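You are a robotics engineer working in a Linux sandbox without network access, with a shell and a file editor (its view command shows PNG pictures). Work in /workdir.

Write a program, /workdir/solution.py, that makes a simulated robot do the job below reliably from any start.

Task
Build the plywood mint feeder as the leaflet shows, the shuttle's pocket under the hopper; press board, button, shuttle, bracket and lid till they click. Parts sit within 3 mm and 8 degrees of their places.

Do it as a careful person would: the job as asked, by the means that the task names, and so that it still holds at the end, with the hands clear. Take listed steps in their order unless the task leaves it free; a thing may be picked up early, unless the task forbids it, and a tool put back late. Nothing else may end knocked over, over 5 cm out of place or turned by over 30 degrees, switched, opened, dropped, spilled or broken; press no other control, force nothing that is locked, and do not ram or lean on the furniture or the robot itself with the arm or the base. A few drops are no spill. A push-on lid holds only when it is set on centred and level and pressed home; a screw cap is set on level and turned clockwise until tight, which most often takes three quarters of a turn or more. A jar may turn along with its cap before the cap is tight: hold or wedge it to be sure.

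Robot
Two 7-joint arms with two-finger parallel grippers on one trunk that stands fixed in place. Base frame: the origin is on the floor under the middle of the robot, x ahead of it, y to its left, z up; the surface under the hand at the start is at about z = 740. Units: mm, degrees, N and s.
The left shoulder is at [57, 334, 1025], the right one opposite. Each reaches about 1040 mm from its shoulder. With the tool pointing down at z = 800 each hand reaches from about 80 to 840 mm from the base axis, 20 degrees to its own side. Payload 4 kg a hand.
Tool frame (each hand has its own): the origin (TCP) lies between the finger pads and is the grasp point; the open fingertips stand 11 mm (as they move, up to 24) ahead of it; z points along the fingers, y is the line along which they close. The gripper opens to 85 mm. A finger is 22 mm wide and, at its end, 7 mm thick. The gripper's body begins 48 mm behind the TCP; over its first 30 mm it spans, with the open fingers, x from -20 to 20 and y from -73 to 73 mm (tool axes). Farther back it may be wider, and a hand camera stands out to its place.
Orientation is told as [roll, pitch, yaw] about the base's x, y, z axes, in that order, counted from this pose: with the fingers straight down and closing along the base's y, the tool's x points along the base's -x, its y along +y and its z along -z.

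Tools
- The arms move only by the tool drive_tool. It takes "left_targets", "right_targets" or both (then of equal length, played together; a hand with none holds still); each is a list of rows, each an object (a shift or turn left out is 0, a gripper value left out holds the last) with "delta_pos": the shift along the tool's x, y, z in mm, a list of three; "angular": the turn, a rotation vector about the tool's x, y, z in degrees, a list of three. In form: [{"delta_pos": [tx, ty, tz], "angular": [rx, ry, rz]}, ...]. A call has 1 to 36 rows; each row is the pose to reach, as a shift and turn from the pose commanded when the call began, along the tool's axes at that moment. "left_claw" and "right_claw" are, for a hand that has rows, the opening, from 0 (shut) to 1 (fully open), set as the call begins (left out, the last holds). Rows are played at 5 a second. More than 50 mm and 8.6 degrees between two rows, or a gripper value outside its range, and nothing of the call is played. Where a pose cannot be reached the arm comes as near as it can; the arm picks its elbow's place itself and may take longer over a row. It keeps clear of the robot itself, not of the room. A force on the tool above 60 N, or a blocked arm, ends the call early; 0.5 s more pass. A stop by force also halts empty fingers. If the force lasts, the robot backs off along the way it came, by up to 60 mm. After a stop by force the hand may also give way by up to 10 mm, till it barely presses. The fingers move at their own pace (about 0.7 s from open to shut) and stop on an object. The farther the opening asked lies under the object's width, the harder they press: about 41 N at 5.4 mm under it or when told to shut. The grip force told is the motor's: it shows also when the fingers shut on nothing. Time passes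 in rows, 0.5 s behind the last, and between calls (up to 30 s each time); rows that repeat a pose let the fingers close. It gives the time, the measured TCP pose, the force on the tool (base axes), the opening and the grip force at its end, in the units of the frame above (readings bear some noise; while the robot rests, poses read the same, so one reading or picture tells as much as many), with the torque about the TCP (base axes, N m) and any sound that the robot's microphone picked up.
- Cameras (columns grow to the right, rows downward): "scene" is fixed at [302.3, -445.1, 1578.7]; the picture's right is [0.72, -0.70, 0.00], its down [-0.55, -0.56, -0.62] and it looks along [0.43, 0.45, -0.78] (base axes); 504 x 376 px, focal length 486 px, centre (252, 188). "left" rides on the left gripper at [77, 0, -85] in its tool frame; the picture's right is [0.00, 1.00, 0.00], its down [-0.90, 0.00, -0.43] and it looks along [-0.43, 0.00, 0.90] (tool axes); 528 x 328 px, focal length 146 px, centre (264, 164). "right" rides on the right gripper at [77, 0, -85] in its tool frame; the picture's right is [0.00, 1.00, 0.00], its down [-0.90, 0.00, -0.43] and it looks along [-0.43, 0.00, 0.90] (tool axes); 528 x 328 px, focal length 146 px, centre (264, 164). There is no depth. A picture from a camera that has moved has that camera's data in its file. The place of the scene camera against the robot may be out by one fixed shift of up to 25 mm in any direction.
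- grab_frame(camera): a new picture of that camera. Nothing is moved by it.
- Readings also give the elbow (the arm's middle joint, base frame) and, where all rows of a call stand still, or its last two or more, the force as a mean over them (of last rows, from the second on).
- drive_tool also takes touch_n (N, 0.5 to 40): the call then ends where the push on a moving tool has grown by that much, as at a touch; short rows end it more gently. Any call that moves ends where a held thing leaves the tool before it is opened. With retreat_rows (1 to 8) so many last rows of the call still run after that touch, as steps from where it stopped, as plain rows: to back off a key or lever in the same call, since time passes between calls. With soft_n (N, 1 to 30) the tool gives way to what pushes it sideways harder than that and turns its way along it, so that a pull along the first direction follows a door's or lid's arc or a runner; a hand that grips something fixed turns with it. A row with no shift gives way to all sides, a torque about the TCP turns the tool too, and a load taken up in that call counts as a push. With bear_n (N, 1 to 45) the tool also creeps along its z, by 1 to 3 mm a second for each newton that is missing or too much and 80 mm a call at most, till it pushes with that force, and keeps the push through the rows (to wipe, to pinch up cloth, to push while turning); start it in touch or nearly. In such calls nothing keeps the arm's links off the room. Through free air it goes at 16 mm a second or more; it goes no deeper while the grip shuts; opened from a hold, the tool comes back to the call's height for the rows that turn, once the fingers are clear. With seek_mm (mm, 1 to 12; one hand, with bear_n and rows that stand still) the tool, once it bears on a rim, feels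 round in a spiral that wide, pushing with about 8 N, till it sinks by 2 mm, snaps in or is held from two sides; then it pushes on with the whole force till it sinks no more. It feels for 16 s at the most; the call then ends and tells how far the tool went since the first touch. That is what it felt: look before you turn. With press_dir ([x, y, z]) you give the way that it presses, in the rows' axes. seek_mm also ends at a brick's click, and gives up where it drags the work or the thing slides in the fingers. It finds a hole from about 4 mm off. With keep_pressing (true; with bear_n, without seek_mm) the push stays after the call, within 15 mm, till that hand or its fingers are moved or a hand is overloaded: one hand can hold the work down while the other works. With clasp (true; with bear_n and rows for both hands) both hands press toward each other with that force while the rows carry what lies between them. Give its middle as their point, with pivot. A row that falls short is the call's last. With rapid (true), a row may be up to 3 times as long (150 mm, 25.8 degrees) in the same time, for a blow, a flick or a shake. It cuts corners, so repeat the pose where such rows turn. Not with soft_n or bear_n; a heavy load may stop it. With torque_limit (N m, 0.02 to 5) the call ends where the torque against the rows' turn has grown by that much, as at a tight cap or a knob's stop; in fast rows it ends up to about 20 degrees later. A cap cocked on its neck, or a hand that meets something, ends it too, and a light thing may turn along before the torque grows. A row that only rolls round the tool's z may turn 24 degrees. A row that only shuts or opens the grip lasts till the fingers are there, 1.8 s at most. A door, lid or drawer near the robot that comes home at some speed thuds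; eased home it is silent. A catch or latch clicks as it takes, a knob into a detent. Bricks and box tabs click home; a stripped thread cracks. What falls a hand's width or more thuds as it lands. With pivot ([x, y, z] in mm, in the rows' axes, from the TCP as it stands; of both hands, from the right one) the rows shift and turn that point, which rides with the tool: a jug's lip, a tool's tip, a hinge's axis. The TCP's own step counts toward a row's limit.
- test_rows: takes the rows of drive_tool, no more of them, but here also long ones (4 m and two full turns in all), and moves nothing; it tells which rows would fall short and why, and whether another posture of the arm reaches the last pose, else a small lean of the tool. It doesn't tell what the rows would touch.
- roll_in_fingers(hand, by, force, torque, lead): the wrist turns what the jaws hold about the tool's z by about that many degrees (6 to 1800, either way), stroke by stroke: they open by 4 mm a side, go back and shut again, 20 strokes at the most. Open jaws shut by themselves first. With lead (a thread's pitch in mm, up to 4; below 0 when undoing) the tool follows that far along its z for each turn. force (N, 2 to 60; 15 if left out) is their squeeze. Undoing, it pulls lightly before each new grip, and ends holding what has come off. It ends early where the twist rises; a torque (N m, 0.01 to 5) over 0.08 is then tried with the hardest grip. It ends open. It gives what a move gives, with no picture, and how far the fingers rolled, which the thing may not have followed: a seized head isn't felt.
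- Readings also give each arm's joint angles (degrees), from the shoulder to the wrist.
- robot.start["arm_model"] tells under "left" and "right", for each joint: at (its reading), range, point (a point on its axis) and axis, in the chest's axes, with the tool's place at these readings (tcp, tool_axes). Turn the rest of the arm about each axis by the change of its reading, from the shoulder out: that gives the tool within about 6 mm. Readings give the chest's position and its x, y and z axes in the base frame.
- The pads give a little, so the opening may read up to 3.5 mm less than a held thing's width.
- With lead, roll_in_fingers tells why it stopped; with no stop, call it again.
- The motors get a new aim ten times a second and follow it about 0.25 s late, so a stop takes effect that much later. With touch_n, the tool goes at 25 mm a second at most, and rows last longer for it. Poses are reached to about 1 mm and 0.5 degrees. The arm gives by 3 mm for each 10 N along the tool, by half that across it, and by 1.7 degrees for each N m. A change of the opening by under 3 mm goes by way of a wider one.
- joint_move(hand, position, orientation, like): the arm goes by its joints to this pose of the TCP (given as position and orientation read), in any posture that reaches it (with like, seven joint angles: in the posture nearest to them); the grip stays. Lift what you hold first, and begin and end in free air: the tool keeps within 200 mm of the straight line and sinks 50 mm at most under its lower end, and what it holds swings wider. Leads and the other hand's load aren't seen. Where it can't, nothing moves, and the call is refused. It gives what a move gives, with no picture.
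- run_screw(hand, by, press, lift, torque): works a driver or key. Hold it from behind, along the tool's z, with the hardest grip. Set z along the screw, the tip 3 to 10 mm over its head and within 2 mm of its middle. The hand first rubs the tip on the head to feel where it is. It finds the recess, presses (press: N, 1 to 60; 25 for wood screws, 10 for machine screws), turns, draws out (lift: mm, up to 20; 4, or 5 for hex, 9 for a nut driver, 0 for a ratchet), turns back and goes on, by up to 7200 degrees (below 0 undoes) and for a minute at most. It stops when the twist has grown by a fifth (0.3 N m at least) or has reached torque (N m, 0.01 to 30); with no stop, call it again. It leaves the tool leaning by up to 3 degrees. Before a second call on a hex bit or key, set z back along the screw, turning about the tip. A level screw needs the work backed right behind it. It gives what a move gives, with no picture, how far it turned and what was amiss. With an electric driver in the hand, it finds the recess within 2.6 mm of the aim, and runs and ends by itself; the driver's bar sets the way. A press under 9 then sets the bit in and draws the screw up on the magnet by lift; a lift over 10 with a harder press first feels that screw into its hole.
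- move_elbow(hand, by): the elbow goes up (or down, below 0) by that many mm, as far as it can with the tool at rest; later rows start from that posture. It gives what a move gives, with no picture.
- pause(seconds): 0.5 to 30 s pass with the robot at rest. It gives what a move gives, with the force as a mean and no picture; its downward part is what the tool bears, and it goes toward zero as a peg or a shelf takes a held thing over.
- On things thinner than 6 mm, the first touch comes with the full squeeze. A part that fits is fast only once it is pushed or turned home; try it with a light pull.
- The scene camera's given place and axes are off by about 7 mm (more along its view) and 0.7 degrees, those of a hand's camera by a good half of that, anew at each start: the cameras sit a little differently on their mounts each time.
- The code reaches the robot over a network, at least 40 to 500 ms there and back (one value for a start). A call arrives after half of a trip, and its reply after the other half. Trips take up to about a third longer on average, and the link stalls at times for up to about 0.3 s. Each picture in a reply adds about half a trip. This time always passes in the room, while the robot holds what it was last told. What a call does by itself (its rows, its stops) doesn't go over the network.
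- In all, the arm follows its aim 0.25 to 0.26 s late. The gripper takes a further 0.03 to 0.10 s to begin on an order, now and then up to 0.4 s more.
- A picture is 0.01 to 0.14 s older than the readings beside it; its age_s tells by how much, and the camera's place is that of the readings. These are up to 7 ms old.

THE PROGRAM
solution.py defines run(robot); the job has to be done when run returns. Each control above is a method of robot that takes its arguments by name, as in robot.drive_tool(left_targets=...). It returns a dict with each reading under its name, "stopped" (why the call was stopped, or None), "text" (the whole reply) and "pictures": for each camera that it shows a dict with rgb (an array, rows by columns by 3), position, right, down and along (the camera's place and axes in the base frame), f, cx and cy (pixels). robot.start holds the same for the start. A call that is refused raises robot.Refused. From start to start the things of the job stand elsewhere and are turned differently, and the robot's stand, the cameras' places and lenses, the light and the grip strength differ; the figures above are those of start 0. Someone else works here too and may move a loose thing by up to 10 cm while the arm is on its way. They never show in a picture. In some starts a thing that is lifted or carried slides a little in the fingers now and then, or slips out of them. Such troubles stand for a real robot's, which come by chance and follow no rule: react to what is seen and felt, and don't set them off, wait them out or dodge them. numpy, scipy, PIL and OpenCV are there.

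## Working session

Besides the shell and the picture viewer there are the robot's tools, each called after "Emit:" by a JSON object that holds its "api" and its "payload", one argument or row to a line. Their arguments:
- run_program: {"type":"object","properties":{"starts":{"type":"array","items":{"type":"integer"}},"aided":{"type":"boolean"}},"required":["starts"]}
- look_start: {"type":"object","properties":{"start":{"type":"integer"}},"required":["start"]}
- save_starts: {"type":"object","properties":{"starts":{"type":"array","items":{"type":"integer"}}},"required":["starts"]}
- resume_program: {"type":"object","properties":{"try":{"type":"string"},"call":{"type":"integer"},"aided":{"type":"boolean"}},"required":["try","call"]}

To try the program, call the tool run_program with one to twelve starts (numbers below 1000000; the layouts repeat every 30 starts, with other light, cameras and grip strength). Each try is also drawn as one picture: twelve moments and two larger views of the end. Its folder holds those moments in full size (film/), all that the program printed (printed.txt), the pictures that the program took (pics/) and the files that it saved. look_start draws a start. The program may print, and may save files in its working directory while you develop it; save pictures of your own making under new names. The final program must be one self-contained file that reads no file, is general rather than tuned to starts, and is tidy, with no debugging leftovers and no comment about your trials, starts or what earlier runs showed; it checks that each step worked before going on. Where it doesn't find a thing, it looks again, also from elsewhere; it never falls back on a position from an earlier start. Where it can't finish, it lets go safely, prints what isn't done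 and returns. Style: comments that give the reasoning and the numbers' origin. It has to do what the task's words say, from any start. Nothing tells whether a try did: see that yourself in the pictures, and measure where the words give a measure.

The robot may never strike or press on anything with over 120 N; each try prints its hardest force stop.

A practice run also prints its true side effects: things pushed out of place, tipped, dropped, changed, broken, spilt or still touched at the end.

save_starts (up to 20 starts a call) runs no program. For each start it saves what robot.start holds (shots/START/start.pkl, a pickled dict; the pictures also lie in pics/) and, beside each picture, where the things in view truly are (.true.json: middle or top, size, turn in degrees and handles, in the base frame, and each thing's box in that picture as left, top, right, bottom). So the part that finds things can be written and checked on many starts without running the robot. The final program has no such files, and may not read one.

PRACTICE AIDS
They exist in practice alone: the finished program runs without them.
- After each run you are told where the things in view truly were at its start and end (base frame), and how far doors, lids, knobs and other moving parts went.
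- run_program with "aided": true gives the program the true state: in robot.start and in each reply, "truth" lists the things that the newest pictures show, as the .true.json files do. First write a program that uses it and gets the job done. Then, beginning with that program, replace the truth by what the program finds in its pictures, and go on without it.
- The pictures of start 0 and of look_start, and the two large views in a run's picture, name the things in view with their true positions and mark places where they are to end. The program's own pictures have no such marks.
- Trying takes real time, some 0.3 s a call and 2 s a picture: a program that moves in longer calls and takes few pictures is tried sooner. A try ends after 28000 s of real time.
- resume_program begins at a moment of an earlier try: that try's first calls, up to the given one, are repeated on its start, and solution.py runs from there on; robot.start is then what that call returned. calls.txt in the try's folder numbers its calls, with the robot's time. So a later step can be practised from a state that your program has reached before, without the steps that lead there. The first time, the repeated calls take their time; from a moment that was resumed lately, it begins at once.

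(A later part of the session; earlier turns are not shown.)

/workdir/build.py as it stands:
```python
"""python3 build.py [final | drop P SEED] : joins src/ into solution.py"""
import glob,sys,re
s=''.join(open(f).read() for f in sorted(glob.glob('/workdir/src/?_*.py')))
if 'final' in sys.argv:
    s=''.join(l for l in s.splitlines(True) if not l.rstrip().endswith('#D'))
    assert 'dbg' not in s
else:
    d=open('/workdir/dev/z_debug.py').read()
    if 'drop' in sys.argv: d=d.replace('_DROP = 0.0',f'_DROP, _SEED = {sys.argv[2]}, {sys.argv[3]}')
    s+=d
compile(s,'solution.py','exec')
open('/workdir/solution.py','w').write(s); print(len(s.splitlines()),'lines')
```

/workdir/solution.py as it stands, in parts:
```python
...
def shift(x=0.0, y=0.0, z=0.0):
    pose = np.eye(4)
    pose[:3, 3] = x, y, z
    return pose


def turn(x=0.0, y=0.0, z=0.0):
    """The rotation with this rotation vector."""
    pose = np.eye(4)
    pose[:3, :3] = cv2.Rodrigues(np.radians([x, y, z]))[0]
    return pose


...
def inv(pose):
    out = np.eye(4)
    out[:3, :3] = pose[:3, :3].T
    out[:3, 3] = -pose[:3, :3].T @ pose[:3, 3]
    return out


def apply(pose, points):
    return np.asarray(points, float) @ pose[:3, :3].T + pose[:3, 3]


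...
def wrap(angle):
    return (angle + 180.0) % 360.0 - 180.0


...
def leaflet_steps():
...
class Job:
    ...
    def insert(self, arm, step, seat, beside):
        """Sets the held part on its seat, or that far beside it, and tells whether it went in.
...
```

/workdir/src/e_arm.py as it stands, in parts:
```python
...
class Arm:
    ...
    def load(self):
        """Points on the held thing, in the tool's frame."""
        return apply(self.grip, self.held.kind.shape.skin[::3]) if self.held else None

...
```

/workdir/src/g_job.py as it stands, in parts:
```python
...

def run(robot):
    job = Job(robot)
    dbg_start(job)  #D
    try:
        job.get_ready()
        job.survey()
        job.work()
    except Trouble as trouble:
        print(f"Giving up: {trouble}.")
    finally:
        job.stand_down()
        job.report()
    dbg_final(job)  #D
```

```bash
cd /workdir && sed -i 's/^def run(robot):$/def run(robot):\n    """Builds the feeder. However that ends, the hands are emptied and taken clear, and the state is told."""/' src/g_job.py && python3 dev/lint.py && grep -n -i "truth\|dbg\|open(\|pickle\|trial\|earlier\|start [0-9]\|starts\b\|practice\|aided\|TODO\|runs\b" solution.py | cut -c1-170; sed -n 1,60p solution.py; cp -r src dev/src_032
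```

```text
2420 lines
once run 2409
attr never read set()
methods never used []
no docstring: []
longest 118
"""Builds the plywood mint feeder with two arms and their hand cameras.

Every thing on the mat has a small solid model. The models are matched to the pictures, first by
colour and then by their edges, and the same models keep the hands clear of the work.

The hands look the mat over and bring the base to where both of them reach it. Then the parts go in
in the leaflet's order: board, button, cup, servo, walls, deck, shuttle, bracket, tube and lid. Each
is looked at before it is taken, in the fingers and in its place, and the clicks are counted by ear.
What has been moved or has slipped is looked for, stood up again if need be, and put in anew.
"""
import collections
import contextlib
import functools
import itertools
import math

import cv2
import numpy as np
from scipy import ndimage
from scipy.spatial import ConvexHull
from scipy.spatial.transform import Rotation

# ---------------------------------------------------------------------------
# Poses: 4 x 4 matrices, in mm and degrees
# ---------------------------------------------------------------------------

UP = np.array([0.0, 0.0, 1.0])
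TOOL_DOWN = np.diag([-1.0, 1.0, -1.0, 1.0])  # the tool at orientation [0, 0, 0]


def shift(x=0.0, y=0.0, z=0.0):
    pose = np.eye(4)
    pose[:3, 3] = x, y, z
    return pose


def turn(x=0.0, y=0.0, z=0.0):
    """The rotation with this rotation vector."""
    pose = np.eye(4)
    pose[:3, :3] = cv2.Rodrigues(np.radians([x, y, z]))[0]
    return pose


def twist(six):
    return shift(*six[:3]) @ turn(*six[3:6])


def inv(pose):
    out = np.eye(4)
    out[:3, :3] = pose[:3, :3].T
    out[:3, 3] = -pose[:3, :3].T @ pose[:3, 3]
    return out


def apply(pose, points):
    return np.asarray(points, float) @ pose[:3, :3].T + pose[:3, 3]


def rotvec(pose):
    return Rotation.from_matrix(pose[:3, :3]).as_rotvec(degrees=True)
```

```bash
cd /workdir && python3 - <<'EOF'
import tokenize
out=[]
for t in tokenize.generate_tokens(open('solution.py').readline):
    if t.type==tokenize.COMMENT and not t.string.startswith('# ---'): out.append(f"{t.start[0]}: {t.string[2:]}")
print(len(out)); print("\n".join(out))
EOF
```

```text
76
24: Poses: 4 x 4 matrices, in mm and degrees
28: the tool at orientation [0, 0, 0]
101: Shapes: convex solids with convex holes, which rays can be cast at
142: An edge is its two ends and the normals of the two faces that meet in it.
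246: The kit. Sizes are measured from close pictures of the parts, to about 0.3 mm. Each frame has
247: its origin in the part's foot and its axes along those of the finished feeder.
250: draws an outline in the y-z plane, and its depth along x
271: what counts against a pinch
296: as it is laid out; first, as on the bare mat
364: The glossy rim is as pale as the mat, and the edge of the floor inside never shows.
383: It can't stand on its tab, but does in the rack, whose slots end 4 mm over the mat.
392: It may lie on its 12 mm stand, or hang off it with an end or with a long side.
407: the ring's weight tips it off its block
414: Things that are no part of the feeder, and stay where they are.
424: The hand, in its tool frame: the data sheet's figures, the rest measured from the other camera
437: the outer links' elbows spread from 60 to 63 mm
456: These ride behind or round the camera, so they are in the way but never in its picture.
462: Pictures
465: The colours below are measured in pictures that were scaled to give the mat the first of them.
468: of a face that looks up
470: For each material, in light and in shade: the mean, spread and correlations of colour_features.
488: Gloss and shade make one material look like another; that counts for so much.
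510: Student's t, 8 degrees
511: the rest is for colours that nothing of the kit has
616: it pictures every part
637: An edge counts if it is in front, and is the strongest within 1.5 pixels.
665: A step much stronger than the expected one is no better a match for that.
675: faces that differ by under 47 degrees show no edge between them
683: How a pixel moves across its edge as the point moves in the camera's frame.
687: Neighbouring points share their errors: a view is worth 60 points of 0.3 pixels at most.
767: Finding things
770: the height of the mat, from the robot's data sheet
771: of the maps of the table, which cover all that the arms reach
812: so far up that its rays are as good as plumb
828: a tenth of what a view from 270 mm weighs
993: it lies low then, and the button may show nothing but its black back
1145: The arms
1148: as the robot's arm model gives them
1157: the table's height is sure, the rest to 2 mm
1293: what it is on its way to may have been moved into its path
1295: The arm cuts corners, so it climbs early and sinks late, and never dips between two humps.
1324: so that a call turns by less than half a turn
1381: Choosing grips and places
1384: How much wider than a part the fingers are: to take it, where there is room and where not, and to leave it.
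1463: far from its weight, the part would swing
1492: the tool in the thing's frame
1727: The job
1757: Where the hands look from (x, y, z, yaw, tilt): over the leaflet's top, then lower for the detail.
1761: these click into the base itself
1762: Where a part is tried, beside its seat: there twice, then on a ring as wide as the seats' lead-ins.
1764: wrong poses get a merit of 0.27 at most
1765: this is enough where the thing is expected anyway, and nothing else fits better
1766: of the tolerance, since pictures err by 1 mm; what has missed its seat is far over that
1787: both hands reach all of the base
1788: something may have struck the feeder since it was last looked over
1789: a part has been pressed home without a click
1881: Until the base has shown the cameras' errors, nothing fits well.
1889: the deck hides what it lies on
1938: a part that has been moved might else be taken for the lost one
1940: wood on wood shows by its edges alone
1960: it may lie aslant; the lid's glossy rim would seem raised
1968: too little shows for this one view to overrule what was known
2006: Small parts are mostly behind the fingers, and the shuttle is as pale as the deck under it.
2012: till it has worked
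2018: a plate of 6 mm is squeezed out if the pads end a good 1 mm too high
2021: unless all goes well, the fingers may have pushed it
2024: 5.4 mm under the width gives the full force
2027: The pads give by up to 3.5 mm; in a makeshift hold the part may also turn to a narrower side.
2031: The pads bring the part to their middle, and turn flat sides square to them.
2123: the base is large and sharp, and gets over 0.6 in its right place
2247: even the button gives less than that
2266: all are pressed now, heard or not
2292: it was lost from sight, and is in its place after all
2295: what has come to lie on the feeder goes first, from the top down
2297: later on it carries loose parts
2319: fewer points tell too little
```

```bash
cd /workdir && python3 build.py final && cp solution.py dev/final_033.py && md5sum solution.py
```

```text
2420 lines
12961186bf74ae8a3f66471fa42ecd43  solution.py
```

Emit:
{"api": "run_program", "payload": {
  "starts": [20,21,22,23,24,25,26,27,28,29],
  "aided": false
}}

```text
start 20: the program ran to its end; ended at 648 s after 355 calls; force stops 0; side effects: none; picture: runs/033_start20/film.png
truly, at the start (base frame, mm): feeder base middle [647.0, -47.0, 769.0], turned -97.0 degrees; micro servo middle [518.0, 163.0, 757.0], turned -136.0 degrees; catch cup middle [559.0, 294.0, 755.0], turned -103.0 degrees; feeder wall middle [650.0, 245.0, 783.0], turned -90.0 degrees; feeder wall middle [650.0, 190.0, 783.0], turned -90.0 degrees; feeder deck middle [513.0, -18.0, 747.0], turned 88.0 degrees; hopper tube middle [506.0, -284.0, 782.0], turned -38.0 degrees; feeder controller board middle [675.0, 120.0, 745.0], turned 35.0 degrees; feed button middle [501.0, -347.0, 751.0], turned 177.0 degrees; mint shuttle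 middle [677.0, -234.0, 749.0], turned -154.0 degrees; hopper bracket middle [445.0, -197.0, 748.0], turned 152.0 degrees; hopper lid middle [592.0, -192.0, 746.0], turned 130.0 degrees
truly, at the end (base frame, mm): feeder base middle [380.0, -1.0, 769.0], turned -90.0 degrees; catch cup middle [403.0, 30.0, 770.0], turned -133.0 degrees; feeder wall middle [414.0, 75.0, 783.0], turned -90.0 degrees; feeder wall middle [414.0, -77.0, 783.0], turned -90.0 degrees; feeder deck middle [414.0, 0.0, 820.0], turned -90.0 degrees; hopper tube middle [410.0, -22.0, 870.0], turned -6.0 degrees; feeder controller board middle [344.0, 38.0, 764.0], turned -90.0 degrees; feed button middle [344.0, -53.0, 768.0], turned -138.0 degrees; mint shuttle middle [428.0, -20.0, 829.0], turned -90.0 degrees; hopper bracket middle [410.0, -35.0, 829.0], turned -90.0 degrees; hopper lid middle [410.0, -22.0, 910.0], turned 145.0 degrees; yellow banana plug middle [492.0, -745.0, 746.0], turned -90.0 degrees
Trying again: a part has popped out.
The feeder is built.

start 21: the program ran to its end; ended at 651 s after 358 calls; force stops 0; side effects: none; picture: runs/033_start21/film.png
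truly, at the start (base frame, mm): feeder base middle [375.0, 31.0, 769.0], turned 4.0 degrees; micro servo middle [706.0, 185.0, 757.0], turned -58.0 degrees; catch cup middle [387.0, 190.0, 755.0], turned 168.0 degrees; feeder wall middle [600.0, 245.0, 783.0], turned -90.0 degrees; feeder wall middle [600.0, 190.0, 783.0], turned -90.0 degrees; feeder deck middle [629.0, -140.0, 747.0], turned 179.0 degrees; hopper tube middle [610.0, 4.0, 782.0], turned -54.0 degrees; feeder controller board middle [710.0, -4.0, 745.0], turned 90.0 degrees; feed button middle [409.0, -266.0, 751.0], turned -95.0 degrees; mint shuttle middle [456.0, -137.0, 749.0], turned 0.0 degrees; hopper bracket middle [717.0, -233.0, 748.0], turned -145.0 degrees; hopper lid middle [557.0, -197.0, 746.0], turned -176.0 degrees
truly, at the end (base frame, mm): feeder base middle [375.0, 31.0, 769.0], turned 4.0 degrees; catch cup middle [342.0, 50.0, 770.0], turned 128.0 degrees; feeder wall middle [296.0, 59.0, 783.0], turned -176.0 degrees; feeder wall middle [448.0, 70.0, 783.0], turned -176.0 degrees; feeder deck middle [372.0, 65.0, 820.0], turned 5.0 degrees; hopper tube middle [394.0, 61.0, 870.0], turned -67.0 degrees; feeder controller board middle [339.0, -8.0, 764.0], turned 5.0 degrees; feed button middle [429.0, -1.0, 768.0], turned -61.0 degrees; mint shuttle middle [391.0, 81.0, 829.0], turned 5.0 degrees; hopper bracket middle [408.0, 63.0, 829.0], turned 5.0 degrees; hopper lid middle [394.0, 61.0, 910.0], turned -155.0 degrees; yellow banana plug middle [442.0, -745.0, 746.0], turned -90.0 degrees
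Trying again: a part has popped out.
The feeder is built.

start 22: the program ran to its end; ended at 681 s after 314 calls; force stops 0; side effects: none; picture: runs/033_start22/film.png
truly, at the start (base frame, mm): feeder base middle [658.0, -75.0, 769.0], turned -98.0 degrees; micro servo middle [765.0, -142.0, 757.0], turned -84.0 degrees; catch cup middle [757.0, 103.0, 755.0], turned -154.0 degrees; feeder wall middle [650.0, 245.0, 783.0], turned -90.0 degrees; feeder wall middle [650.0, 190.0, 783.0], turned -90.0 degrees; feeder deck middle [630.0, -305.0, 759.0], turned -90.0 degrees; hopper tube middle [480.0, -116.0, 782.0], turned -20.0 degrees; feeder controller board middle [477.0, -5.0, 745.0], turned 51.0 degrees; feed button middle [376.0, -129.0, 751.0], turned -133.0 degrees; mint shuttle middle [478.0, -339.0, 749.0], turned 53.0 degrees; hopper bracket middle [767.0, -291.0, 748.0], turned -111.0 degrees; hopper lid middle [374.0, 61.0, 746.0], turned 52.0 degrees
truly, at the end (base frame, mm): feeder base middle [481.0, 140.0, 769.0], turned -150.0 degrees; catch cup middle [519.0, 136.0, 770.0], turned 160.0 degrees; feeder wall middle [564.0, 149.0, 783.0], turned -150.0 degrees; feeder wall middle [432.0, 73.0, 783.0], turned -150.0 degrees; feeder deck middle [498.0, 111.0, 820.0], turned -150.0 degrees; hopper tube middle [477.0, 103.0, 870.0], turned -5.0 degrees; feeder controller board middle [496.0, 191.0, 764.0], turned -150.0 degrees; feed button middle [418.0, 145.0, 768.0], turned -103.0 degrees; mint shuttle middle [488.0, 89.0, 829.0], turned -148.0 degrees; hopper bracket middle [466.0, 97.0, 829.0], turned -150.0 degrees; hopper lid middle [477.0, 103.0, 910.0], turned 68.0 degrees; yellow banana plug middle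 [492.0, -745.0, 746.0], turned -90.0 degrees
The feeder is built.

start 23: the program ran to its end; ended at 757 s after 356 calls; force stops 0; side effects: none; picture: runs/033_start23/film.png
truly, at the start (base frame, mm): feeder base middle [639.0, -46.0, 769.0], turned -88.0 degrees; micro servo middle [661.0, 93.0, 757.0], turned -57.0 degrees; catch cup middle [451.0, -2.0, 755.0], turned -28.0 degrees; feeder wall middle [650.0, 245.0, 783.0], turned -90.0 degrees; feeder wall middle [650.0, 190.0, 783.0], turned -90.0 degrees; feeder deck middle [521.0, -200.0, 754.0], turned 91.0 degrees; hopper tube middle [721.0, 102.0, 782.0], turned -133.0 degrees; feeder controller board middle [478.0, -234.0, 745.0], turned 97.0 degrees; feed button middle [759.0, -244.0, 751.0], turned 113.0 degrees; mint shuttle middle [546.0, -365.0, 749.0], turned 107.0 degrees; hopper bracket middle [617.0, -205.0, 748.0], turned 56.0 degrees; hopper lid middle [510.0, 211.0, 746.0], turned 115.0 degrees; feeder leaflet middle [936.0, 79.0, 873.0], turned -90.0 degrees
truly, at the end (base frame, mm): feeder base middle [560.0, 0.0, 769.0], turned -90.0 degrees; catch cup middle [582.0, 31.0, 770.0], turned -13.0 degrees; feeder wall middle [594.0, 76.0, 783.0], turned -90.0 degrees; feeder deck middle [594.0, 0.0, 820.0], turned -90.0 degrees; hopper tube middle [591.0, -21.0, 870.0], turned -146.0 degrees; feeder controller board middle [524.0, 39.0, 764.0], turned -90.0 degrees; feed button middle [523.0, -52.0, 768.0], turned 172.0 degrees; mint shuttle middle [608.0, -20.0, 829.0], turned -89.0 degrees; hopper bracket middle [591.0, -35.0, 829.0], turned -91.0 degrees; hopper lid middle [591.0, -21.0, 910.0], turned 143.0 degrees; yellow banana plug middle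 [492.0, -745.0, 746.0], turned -90.0 degrees
Trying again: the fingers did not close on the deck.
The feeder is built.

start 24: the program ran to its end; ended at 772 s after 323 calls; force stops 1, the hardest at 60 N; side effects: none; picture: runs/033_start24/film.png
truly, at the start (base frame, mm): feeder base middle [540.0, -89.0, 769.0], turned -112.0 degrees; micro servo middle [487.0, 86.0, 757.0], turned -29.0 degrees; catch cup middle [691.0, 182.0, 755.0], turned -136.0 degrees; feeder wall middle [600.0, 195.0, 783.0], turned -90.0 degrees; feeder wall middle [600.0, 140.0, 783.0], turned -90.0 degrees; feeder deck middle [693.0, -110.0, 753.0], turned -89.0 degrees; hopper tube middle [518.0, -406.0, 782.0], turned -50.0 degrees; feeder controller board middle [405.0, 86.0, 745.0], turned -110.0 degrees; feed button middle [558.0, -268.0, 751.0], turned -122.0 degrees; mint shuttle middle [410.0, -293.0, 749.0], turned 116.0 degrees; hopper bracket middle [641.0, -427.0, 748.0], turned 91.0 degrees; hopper lid middle [733.0, -46.0, 746.0], turned 18.0 degrees
truly, at the end (base frame, mm): feeder base middle [498.0, -60.0, 769.0], turned -150.0 degrees; micro servo middle [520.0, -109.0, 807.0], turned -150.0 degrees; catch cup middle [536.0, -64.0, 770.0], turned -166.0 degrees; feeder wall middle [581.0, -52.0, 783.0], turned -150.0 degrees; feeder wall middle [449.0, -128.0, 783.0], turned -150.0 degrees; feeder deck middle [515.0, -90.0, 820.0], turned -150.0 degrees; hopper tube middle [494.0, -97.0, 870.0], turned -6.0 degrees; feeder controller board middle [514.0, -10.0, 764.0], turned -150.0 degrees; feed button middle [435.0, -55.0, 768.0], turned -92.0 degrees; mint shuttle middle [505.0, -112.0, 829.0], turned -150.0 degrees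; hopper bracket middle [483.0, -103.0, 829.0], turned -150.0 degrees; hopper lid middle [494.0, -97.0, 910.0], turned 18.0 degrees
Trying again: the fingers did not close on the deck.
Trying again: the lid is not where it was.
The feeder is built.

start 25: the program ran to its end; ended at 657 s after 328 calls; force stops 0; side effects: none; picture: runs/033_start25/film.png
truly, at the start (base frame, mm): feeder base middle [659.0, 63.0, 769.0], turned 90.0 degrees; micro servo middle [480.0, -73.0, 757.0], turned 6.0 degrees; catch cup middle [347.0, 71.0, 755.0], turned 13.0 degrees; feeder wall middle [650.0, 245.0, 783.0], turned -90.0 degrees; feeder wall middle [650.0, 190.0, 783.0], turned -90.0 degrees; feeder deck middle [615.0, -174.0, 747.0], turned -131.0 degrees; hopper tube middle [805.0, -100.0, 782.0], turned 95.0 degrees; feeder controller board middle [753.0, 255.0, 745.0], turned -60.0 degrees; feed button middle [489.0, 35.0, 751.0], turned 57.0 degrees; mint shuttle middle [420.0, -207.0, 749.0], turned -43.0 degrees; hopper bracket middle [747.0, -287.0, 750.0], turned -36.0 degrees; hopper lid middle [522.0, 108.0, 746.0], turned 98.0 degrees
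truly, at the end (base frame, mm): feeder base middle [601.0, -1.0, 769.0], turned 60.0 degrees; catch cup middle [567.0, -16.0, 770.0], turned -17.0 degrees; feeder wall middle [534.0, -50.0, 783.0], turned -120.0 degrees; feeder wall middle [611.0, 82.0, 783.0], turned -120.0 degrees; feeder deck middle [573.0, 16.0, 820.0], turned 60.0 degrees; hopper tube middle [587.0, 34.0, 870.0], turned 109.0 degrees; feeder controller board middle [613.0, -53.0, 764.0], turned 59.0 degrees; feed button middle [659.0, 26.0, 768.0], turned 57.0 degrees; mint shuttle middle [570.0, 40.0, 829.0], turned 60.0 degrees; hopper bracket middle [594.0, 45.0, 829.0], turned 60.0 degrees; hopper lid middle [587.0, 34.0, 910.0], turned 85.0 degrees; yellow banana plug middle [492.0, -745.0, 746.0], turned -90.0 degrees
The feeder is built.

start 26: the program ran to its end; ended at 701 s after 360 calls; force stops 0; side effects: none; picture: runs/033_start26/film.png
truly, at the start (base frame, mm): feeder base middle [705.0, -70.0, 769.0], turned -97.0 degrees; micro servo middle [548.0, -114.0, 757.0], turned 69.0 degrees; catch cup middle [549.0, 117.0, 755.0], turned -150.0 degrees; feeder wall middle [700.0, 195.0, 783.0], turned -90.0 degrees; feeder wall middle [700.0, 140.0, 783.0], turned -90.0 degrees; feeder deck middle [612.0, -444.0, 754.0], turned 12.0 degrees; hopper tube middle [594.0, -188.0, 782.0], turned -177.0 degrees; feeder controller board middle [855.0, 195.0, 745.0], turned -80.0 degrees; feed button middle [809.0, 73.0, 751.0], turned 64.0 degrees; mint shuttle middle [597.0, -323.0, 749.0], turned 52.0 degrees; hopper bracket middle [839.0, -205.0, 748.0], turned -35.0 degrees; hopper lid middle [508.0, -218.0, 746.0], turned -164.0 degrees
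truly, at the end (base frame, mm): feeder base middle [421.0, 0.0, 769.0], turned -90.0 degrees; micro servo middle [474.0, -5.0, 807.0], turned -90.0 degrees; catch cup middle [444.0, 31.0, 770.0], turned -165.0 degrees; feeder wall middle [455.0, 76.0, 783.0], turned -90.0 degrees; feeder wall middle [455.0, -76.0, 783.0], turned -90.0 degrees; feeder deck middle [455.0, 0.0, 820.0], turned -90.0 degrees; hopper tube middle [452.0, -22.0, 870.0], turned -147.0 degrees; feeder controller board middle [385.0, 39.0, 764.0], turned -90.0 degrees; feed button middle [385.0, -52.0, 768.0], turned 4.0 degrees; mint shuttle middle [469.0, -20.0, 829.0], turned -89.0 degrees; hopper bracket middle [452.0, -35.0, 829.0], turned -90.0 degrees; hopper lid middle [452.0, -22.0, 910.0], turned -134.0 degrees
The feeder is built.

start 27: the program ran to its end; ended at 842 s after 424 calls; force stops 0; side effects: none; picture: runs/033_start27/film.png
truly, at the start (base frame, mm): feeder base middle [665.0, -37.0, 769.0], turned -23.0 degrees; micro servo middle [398.0, 52.0, 757.0], turned -41.0 degrees; catch cup middle [474.0, -54.0, 755.0], turned -54.0 degrees; feeder wall middle [600.0, 195.0, 783.0], turned -90.0 degrees; feeder wall middle [600.0, 140.0, 783.0], turned -90.0 degrees; feeder deck middle [523.0, -449.0, 754.0], turned -155.0 degrees; hopper tube middle [714.0, -201.0, 782.0], turned -168.0 degrees; feeder controller board middle [726.0, 207.0, 745.0], turned -157.0 degrees; feed button middle [403.0, -22.0, 751.0], turned -75.0 degrees; mint shuttle middle [613.0, -223.0, 749.0], turned -43.0 degrees; hopper bracket middle [725.0, -286.0, 748.0], turned 180.0 degrees; hopper lid middle [519.0, -249.0, 746.0], turned 80.0 degrees
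truly, at the end (base frame, mm): feeder base middle [582.0, -19.0, 769.0], turned 90.0 degrees; micro servo middle [529.0, -14.0, 807.0], turned 90.0 degrees; catch cup middle [560.0, -50.0, 770.0], turned -53.0 degrees; feeder wall middle [548.0, -95.0, 783.0], turned -90.0 degrees; feeder wall middle [548.0, 57.0, 783.0], turned -90.0 degrees; feeder controller board middle [618.0, -58.0, 764.0], turned 90.0 degrees; feed button middle [618.0, 33.0, 768.0], turned -60.0 degrees; mint shuttle middle [534.0, 1.0, 829.0], turned 91.0 degrees; hopper lid middle [553.0, 3.0, 910.0], turned 112.0 degrees
Trying again: the base is not where it was.
Trying again: the deck does not look right in its place.
The feeder is built.

start 28: the program ran to its end; ended at 560 s after 296 calls; force stops 0; side effects: none; picture: runs/033_start28/film.png
truly, at the start (base frame, mm): feeder base middle [583.0, -151.0, 769.0], turned -89.0 degrees; micro servo middle [380.0, 80.0, 757.0], turned 176.0 degrees; catch cup middle [499.0, 109.0, 755.0], turned -150.0 degrees; feeder wall middle [600.0, 195.0, 783.0], turned -90.0 degrees; feeder wall middle [600.0, 140.0, 783.0], turned -90.0 degrees; feeder deck middle [561.0, -459.0, 747.0], turned 174.0 degrees; hopper tube middle [435.0, -66.0, 782.0], turned 10.0 degrees; feeder controller board middle [311.0, -35.0, 745.0], turned -132.0 degrees; feed button middle [645.0, -7.0, 751.0], turned -125.0 degrees; mint shuttle middle [421.0, -308.0, 749.0], turned 1.0 degrees; hopper bracket middle [380.0, -208.0, 748.0], turned -116.0 degrees; hopper lid middle [753.0, -243.0, 746.0], turned -32.0 degrees; feeder leaflet middle [902.0, -47.0, 873.0], turned -86.0 degrees
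truly, at the end (base frame, mm): feeder base middle [581.0, -41.0, 769.0], turned 90.0 degrees; micro servo middle [528.0, -35.0, 807.0], turned 90.0 degrees; catch cup middle [559.0, -72.0, 770.0], turned -165.0 degrees; feeder wall middle [547.0, -117.0, 783.0], turned -90.0 degrees; feeder wall middle [547.0, 35.0, 783.0], turned -90.0 degrees; hopper tube middle [552.0, -19.0, 870.0], turned 11.0 degrees; feeder controller board middle [617.0, -79.0, 764.0], turned 90.0 degrees; feed button middle [617.0, 11.0, 768.0], turned 40.0 degrees; mint shuttle middle [533.0, -21.0, 829.0], turned 91.0 degrees; hopper bracket middle [552.0, -6.0, 829.0], turned 90.0 degrees
The feeder is built.

start 29: the program ran to its end; ended at 932 s after 471 calls; force stops 0; side effects: none; picture: runs/033_start29/film.png
truly, at the start (base frame, mm): feeder base middle [702.0, 52.0, 769.0], turned -88.0 degrees; micro servo middle [566.0, -53.0, 757.0], turned -85.0 degrees; catch cup middle [440.0, 118.0, 755.0], turned 150.0 degrees; feeder wall middle [700.0, 295.0, 783.0], turned -90.0 degrees; feeder wall middle [700.0, 240.0, 783.0], turned -90.0 degrees; feeder deck middle [680.0, -255.0, 759.0], turned -90.0 degrees; hopper tube middle [484.0, 6.0, 782.0], turned -38.0 degrees; feeder controller board middle [802.0, 324.0, 745.0], turned -151.0 degrees; feed button middle [709.0, -118.0, 751.0], turned 1.0 degrees; mint shuttle middle [550.0, 88.0, 749.0], turned 58.0 degrees; hopper bracket middle [797.0, -128.0, 748.0], turned -126.0 degrees; hopper lid middle [369.0, -196.0, 746.0], turned -169.0 degrees
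truly, at the end (base frame, mm): feeder base middle [441.0, -118.0, 769.0], turned -30.0 degrees; catch cup middle [425.0, -84.0, 770.0], turned 135.0 degrees; feeder wall middle [392.0, -51.0, 783.0], turned 150.0 degrees; feeder wall middle [524.0, -127.0, 783.0], turned 150.0 degrees; feeder deck middle [458.0, -88.0, 820.0], turned -30.0 degrees; hopper tube middle [475.0, -103.0, 870.0], turned -53.0 degrees; feeder controller board middle [390.0, -130.0, 764.0], turned -30.0 degrees; feed button middle [468.0, -176.0, 768.0], turned 1.0 degrees; mint shuttle middle [482.0, -86.0, 829.0], turned -29.0 degrees; hopper bracket middle [487.0, -110.0, 829.0], turned -30.0 degrees; hopper lid middle [475.0, -103.0, 910.0], turned -170.0 degrees; yellow banana plug middle [542.0, -695.0, 746.0], turned -90.0 degrees
Trying again: the part left the fingers.
Trying again: the part left the fingers.
The feeder is built.
```

```bash
cd /workdir && md5sum solution.py && cat > /tmp/chk.py <<'EOF'
import numpy as np, sys
sys.path.insert(0,'/workdir')
import solution as S
ends = {
20:"base 380 -1 769 -90; cup 403 30 770 -133; wall 414 75 783 -90; wall 414 -77 783 -90; deck 414 0 820 -90; tube 410 -22 870 -6; board 344 38 764 -90; button 344 -53 768 -138; shuttle 428 -20 829 -90; bracket 410 -35 829 -90; lid 410 -22 910 145",
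21:"base 375 31 769 4; cup 342 50 770 128; wall 296 59 783 -176; wall 448 70 783 -176; deck 372 65 820 5; tube 394 61 870 -67; board 339 -8 764 5; button 429 -1 768 -61; shuttle 391 81 829 5; bracket 408 63 829 5; lid 394 61 910 -155",
22:"base 481 140 769 -150; cup 519 136 770 160; wall 564 149 783 -150; wall 432 73 783 -150; deck 498 111 820 -150; tube 477 103 870 -5; board 496 191 764 -150; button 418 145 768 -103; shuttle 488 89 829 -148; bracket 466 97 829 -150; lid 477 103 910 68",
23:"base 560 0 769 -90; cup 582 31 770 -13; wall 594 76 783 -90; deck 594 0 820 -90; tube 591 -21 870 -146; board 524 39 764 -90; button 523 -52 768 172; shuttle 608 -20 829 -89; bracket 591 -35 829 -91; lid 591 -21 910 143",
24:"base 498 -60 769 -150; servo 520 -109 807 -150; cup 536 -64 770 -166; wall 581 -52 783 -150; wall 449 -128 783 -150; deck 515 -90 820 -150; tube 494 -97 870 -6; board 514 -10 764 -150; button 435 -55 768 -92; shuttle 505 -112 829 -150; bracket 483 -103 829 -150; lid 494 -97 910 18",
25:"base 601 -1 769 60; cup 567 -16 770 -17; wall 534 -50 783 -120; wall 611 82 783 -120; deck 573 16 820 60; tube 587 34 870 109; board 613 -53 764 59; button 659 26 768 57; shuttle 570 40 829 60; bracket 594 45 829 60; lid 587 34 910 85",
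26:"base 421 0 769 -90; servo 474 -5 807 -90; cup 444 31 770 -165; wall 455 76 783 -90; wall 455 -76 783 -90; deck 455 0 820 -90; tube 452 -22 870 -147; board 385 39 764 -90; button 385 -52 768 4; shuttle 469 -20 829 -89; bracket 452 -35 829 -90; lid 452 -22 910 -134",
27:"base 582 -19 769 90; servo 529 -14 807 90; cup 560 -50 770 -53; wall 548 -95 783 -90; wall 548 57 783 -90; board 618 -58 764 90; button 618 33 768 -60; shuttle 534 1 829 91; lid 553 3 910 112",
28:"base 581 -41 769 90; servo 528 -35 807 90; cup 559 -72 770 -165; wall 547 -117 783 -90; wall 547 35 783 -90; tube 552 -19 870 11; board 617 -79 764 90; button 617 11 768 40; shuttle 533 -21 829 91; bracket 552 -6 829 90",
29:"base 441 -118 769 -30; cup 425 -84 770 135; wall 392 -51 783 150; wall 524 -127 783 150; deck 458 -88 820 -30; tube 475 -103 870 -53; board 390 -130 764 -30; button 468 -176 768 1; shuttle 482 -86 829 -29; bracket 487 -110 829 -30; lid 475 -103 910 -170"}
steps=S.leaflet_steps()
for k,t in ends.items():
    it=[(p.split()[0],*map(float,p.split()[1:])) for p in t.split('; ')]
    B=S.shift(it[0][1],it[0][2],740)@S.turn(z=it[0][4]); worst=(0,''); wa=(0,''); seen=[]
    for n,x,y,z,a in it[1:]:
        c=[s for s in steps if s.kind.name==n]; l=S.apply(S.inv(B),[x,y,z]); seen.append(n)
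        d=min(np.linalg.norm(l-S.apply(s.seat,s.kind.shape.centre)) for s in c); f=c[0].kind.folds
        an=abs(S.wrap((a-it[0][4])*f)/f) if f else 0
        worst=max(worst,(round(d,1),n)); wa=max(wa,(an,n))
    miss=[s.kind.name for s in steps]; [miss.remove(n) for n in seen]
    print(k,'worst mm',worst,'worst deg',wa,'not listed',miss)
EOF
python3 /tmp/chk.py; ls runs/033_start24 runs/033_start24/film; grep -v "drive_tool$\|grab_frame$" runs/033_start24/calls.txt | head; ls runs/033_start24/pics | wc -l
```

```text
12961186bf74ae8a3f66471fa42ecd43  solution.py
20 worst mm (np.float64(1.5), 'button') worst deg (0.0, 'wall') not listed ['servo']
21 worst mm (np.float64(1.8), 'lid') worst deg (1.0, 'shuttle') not listed ['servo']
22 worst mm (np.float64(1.5), 'button') worst deg (2.0, 'shuttle') not listed ['servo']
23 worst mm (np.float64(1.8), 'button') worst deg (1.0, 'shuttle') not listed ['servo', 'wall']
24 worst mm (np.float64(1.5), 'shuttle') worst deg (0.0, 'wall') not listed []
25 worst mm (np.float64(1.7), 'button') worst deg (1.0, 'board') not listed ['servo']
26 worst mm (np.float64(1.5), 'button') worst deg (1.0, 'shuttle') not listed []
27 worst mm (np.float64(1.5), 'button') worst deg (1.0, 'shuttle') not listed ['deck', 'bracket', 'tube']
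28 worst mm (np.float64(1.5), 'button') worst deg (1.0, 'shuttle') not listed ['deck', 'lid']
29 worst mm (np.float64(1.7), 'button') worst deg (1.0, 'shuttle') not listed ['servo']
runs/033_start24:
calls.txt
film
film.png
pics
printed.txt
solution.py

runs/033_start24/film:
00_0s.png
01_40s.png
02_70s.png
03_96s.png
04_154s.png
05_194s.png
06_266s.png
07_330s.png
08_411s.png
09_525s.png
10_652s.png
11_772s.png
5 24.9 s joint_move
178
```

View /workdir/runs/033_start24/film.png

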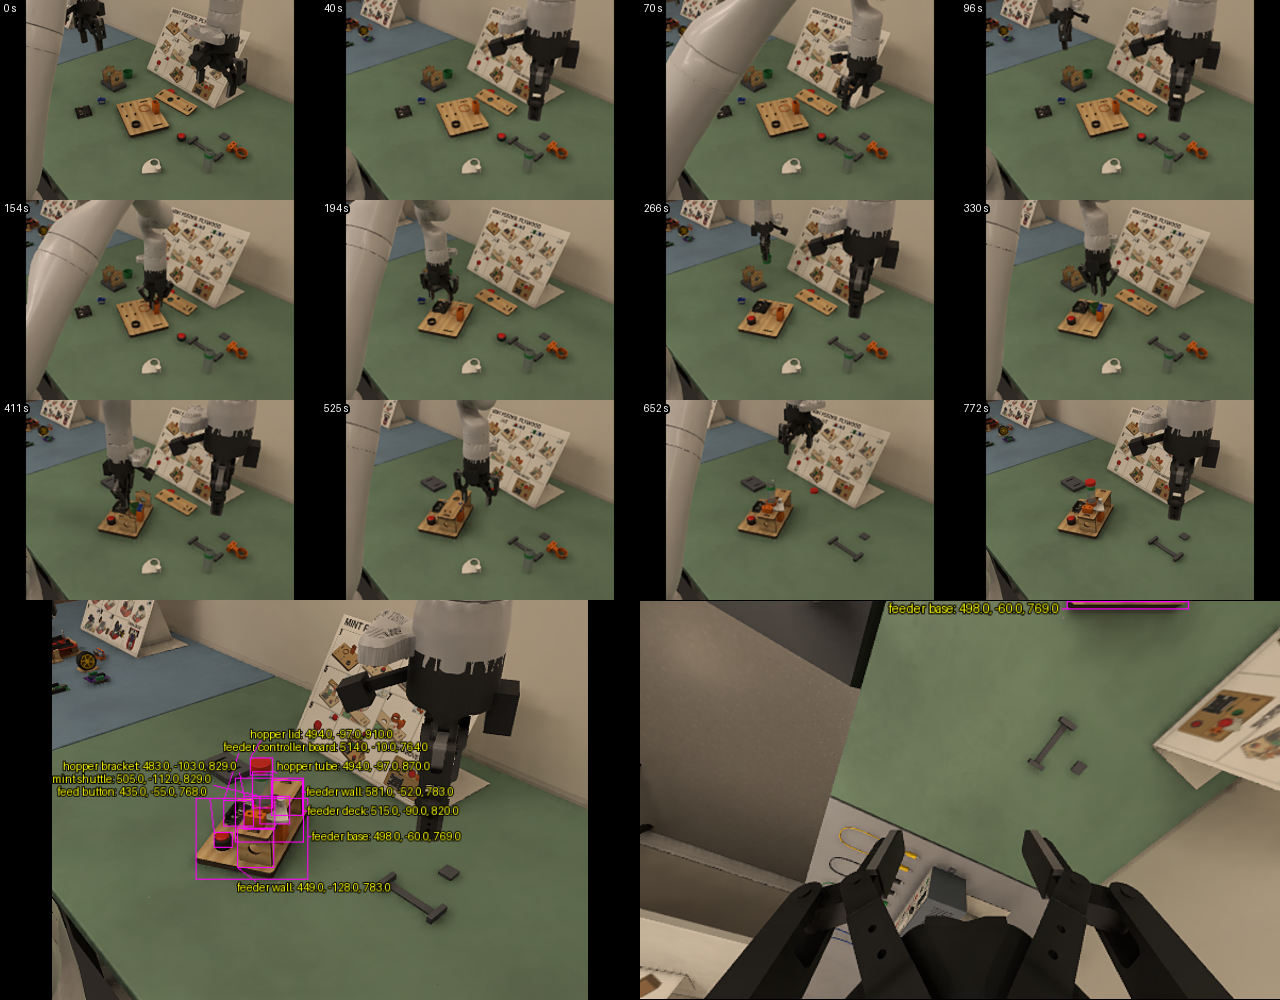

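View /workdir/runs/033_start27/film.png

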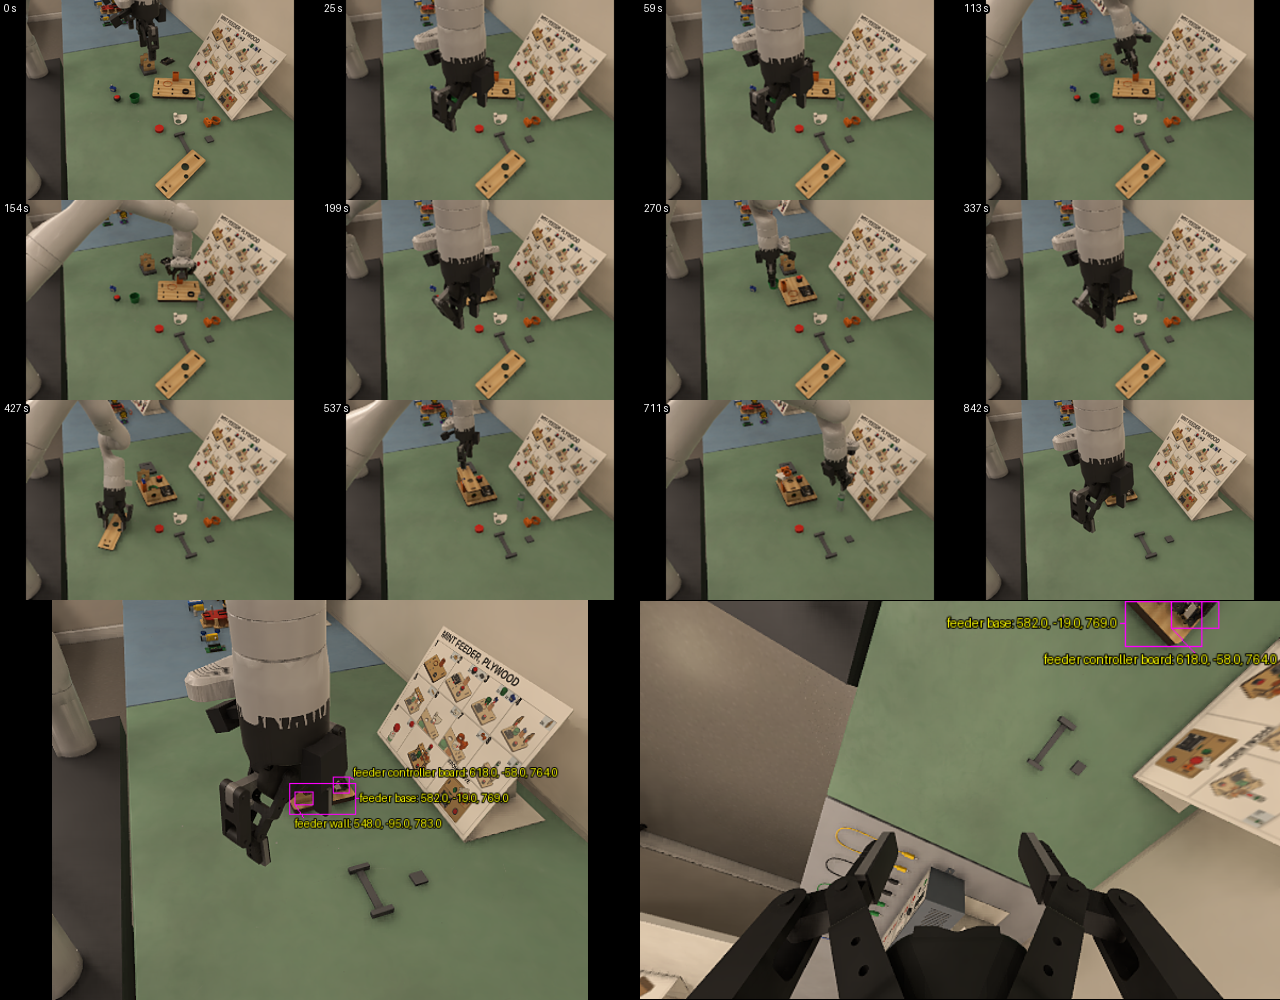

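```bash
cd /workdir && ls runs/033_start27/pics | tail -6; cat runs/033_start27/pics/$(ls runs/033_start27/pics | grep json | tail -1) | cut -c1-500; cat > /tmp/sheet.py <<'EOF'
import glob, json, numpy as np, cv2
mid={20:(414,0),21:(372,65),22:(498,111),23:(594,0),24:(515,-90),25:(573,16),26:(455,0),27:(548,-19),28:(547,-41),29:(458,-88)}
tiles=[]
for k,(x,y) in mid.items():
    fs=sorted(glob.glob(f'runs/033_start{k}/pics/*.png'))[-3:]
    for f in fs:
        j=json.load(open(f[:-4]+'.json')); im=cv2.imread(f)
        d=np.array([x,y,830])-j['position']; z=d@j['along']
        u=j['cx']+j['f']*(d@j['right'])/z; v=j['cy']+j['f']*(d@j['down'])/z
        t=cv2.resize(cv2.getRectSubPix(im,(170,170),(float(u),float(v))),(300,300),interpolation=cv2.INTER_CUBIC)
        cv2.putText(t,str(k),(5,22),0,0.7,(0,255,255),2); tiles.append(t)
cv2.imwrite('/tmp/ends033.png',np.vstack([np.hstack(tiles[i:i+6]) for i in range(0,30,6)]))
EOF
python3 /tmp/sheet.py
```

```text
463_right.json
463_right.png
465_right.json
465_right.png
467_right.json
467_right.png
{"position": [518.3, 23.5, 1074.7], "right": [0.5622, 0.827, -0.0002], "down": [0.747, -0.5077, 0.4292], "along": [0.3549, -0.2414, -0.9032], "f": 145.9, "cx": 264.0, "cy": 164.0, "age_s": 0.053}
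```

View /tmp/ends033.png

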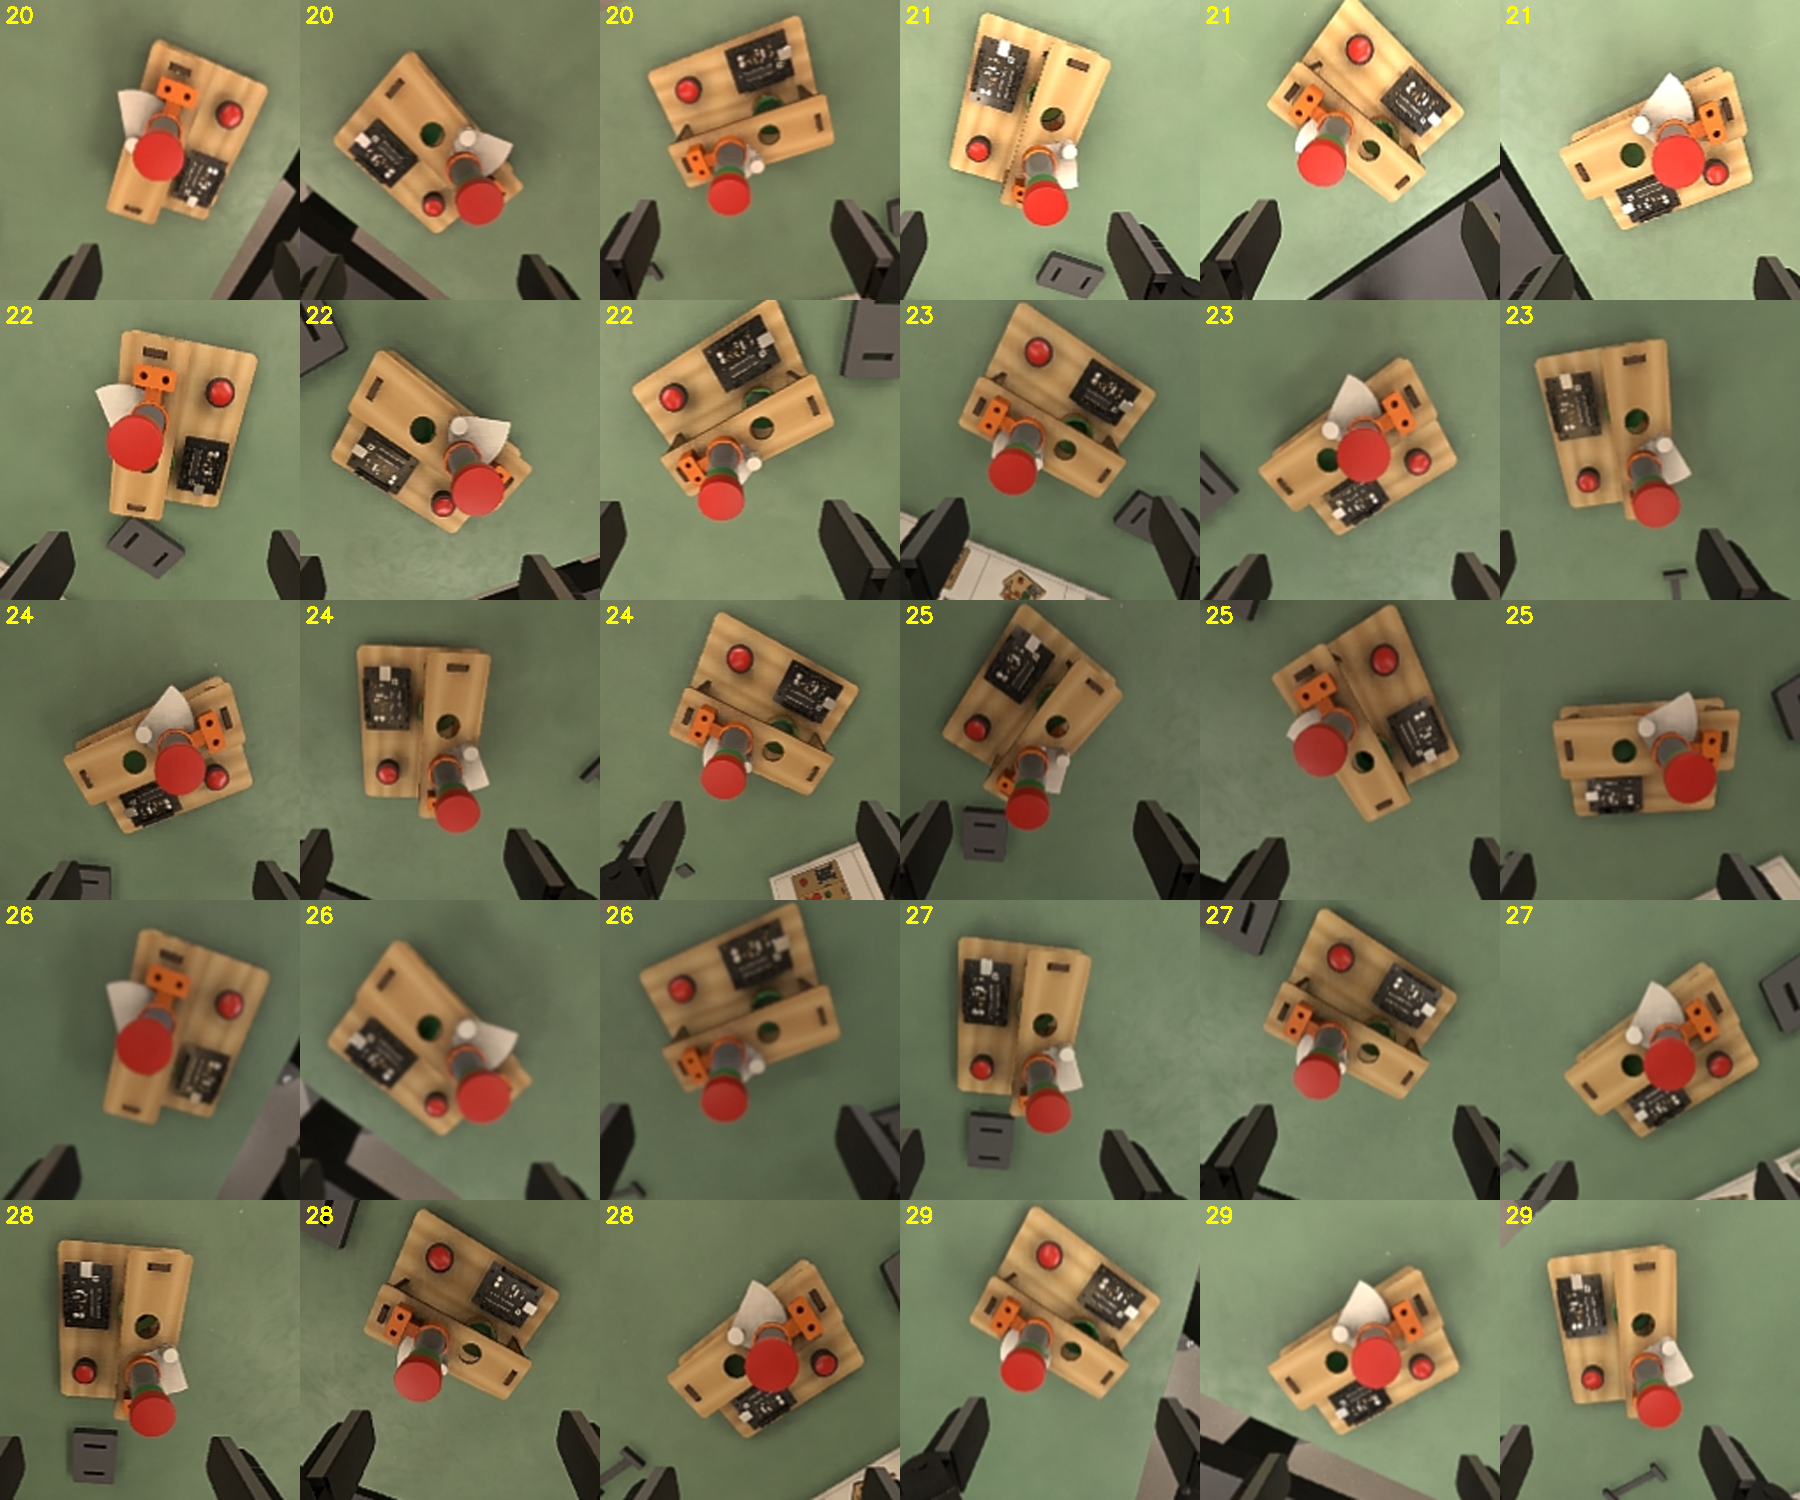

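```bash
cd /workdir && awk '$2>425 && $2<520' runs/033_start24/calls.txt | awk '{printf "%s:%s:%s ", $1,$2,substr($4,1,1)}'; echo; ls runs/033_start24/pics | grep png | tr '\n' ' '; echo; ls runs/033_start23/pics | grep png | tr '\n' ' '
```

```text
182:428.4:d 183:433.3:d 184:435.0:d 185:440.3:d 186:441.6:d 187:442.0:g 188:444.1:d 189:446.6:d 190:448.2:d 191:449.9:d 192:452.4:d 193:453.7:d 194:458.8:d 195:461.9:d 196:462.3:g 197:467.4:d 198:467.8:g 199:472.9:d 200:473.3:g 201:498.2:d 202:498.6:g 203:500.6:d 204:502.6:d 205:504.6:d 206:505.0:g 207:506.8:d 208:510.9:d 209:511.2:g 210:513.5:d 211:517.4:d 212:519.1:d 
000_left.png 000_right.png 000_scene.png 011_left.png 013_left.png 016_left.png 018_left.png 022_right.png 025_right.png 028_right.png 030_right.png 033_right.png 035_right.png 038_right.png 040_right.png 046_left.png 049_left.png 051_left.png 054_left.png 060_right.png 065_right.png 069_right.png 075_right.png 078_right.png 082_right.png 086_right.png 091_right.png 095_right.png 099_right.png 103_right.png 107_right.png 117_right.png 120_right.png 126_left.png 130_left.png 134_left.png 141_left.png 144_left.png 151_right.png 156_right.png 161_right.png 166_right.png 170_right.png 176_left.png 180_left.png 183_left.png 190_left.png 193_left.png 195_left.png 200_left.png 203_left.png 210_left.png 214_left.png 221_right.png 231_right.png 233_right.png 235_right.png 238_right.png 242_right.png 245_right.png 250_right.png 254_right.png 256_right.png 260_right.png 264_right.png 270_right.png 273_right.png 276_right.png 280_right.png 285_right.png 290_right.png 293_right.png 295_right.png 299_right.png 303_right.png 309_right.png 311_right.png 313_right.png 318_right.png 320_right.png 322_right.png 325_right.png 331_right.png 334_right.png 341_right.png 343_right.png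 361_right.png 363_right.png 365_right.png 
000_left.png 000_right.png 000_scene.png 008_left.png 010_left.png 013_left.png 015_left.png 019_right.png 022_right.png 024_right.png 027_right.png 030_right.png 032_right.png 035_right.png 037_right.png 043_left.png 045_left.png 048_left.png 050_left.png 057_right.png 064_right.png 067_right.png 073_right.png 076_right.png 080_right.png 085_right.png 091_right.png 093_right.png 099_right.png 104_right.png 110_right.png 114_right.png 116_right.png 121_right.png 124_right.png 131_right.png 134_right.png 140_left.png 146_left.png 149_left.png 156_left.png 159_left.png 161_left.png 166_left.png 169_left.png 177_left.png 180_left.png 182_left.png 186_left.png 190_left.png 198_left.png 202_left.png 204_left.png 208_left.png 211_left.png 218_left.png 221_left.png 227_right.png 238_right.png 240_right.png 242_right.png 245_right.png 249_right.png 253_right.png 261_right.png 264_right.png 266_right.png 272_right.png 277_right.png 283_right.png 286_right.png 288_right.png 293_right.png 298_right.png 309_right.png 312_right.png 319_left.png 324_left.png 327_left.png 335_left.png 337_left.png 350_left.png 355_left.png 358_left.png 364_left.png 366_left.png 392_left.png 394_left.png 396_left.png 
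```

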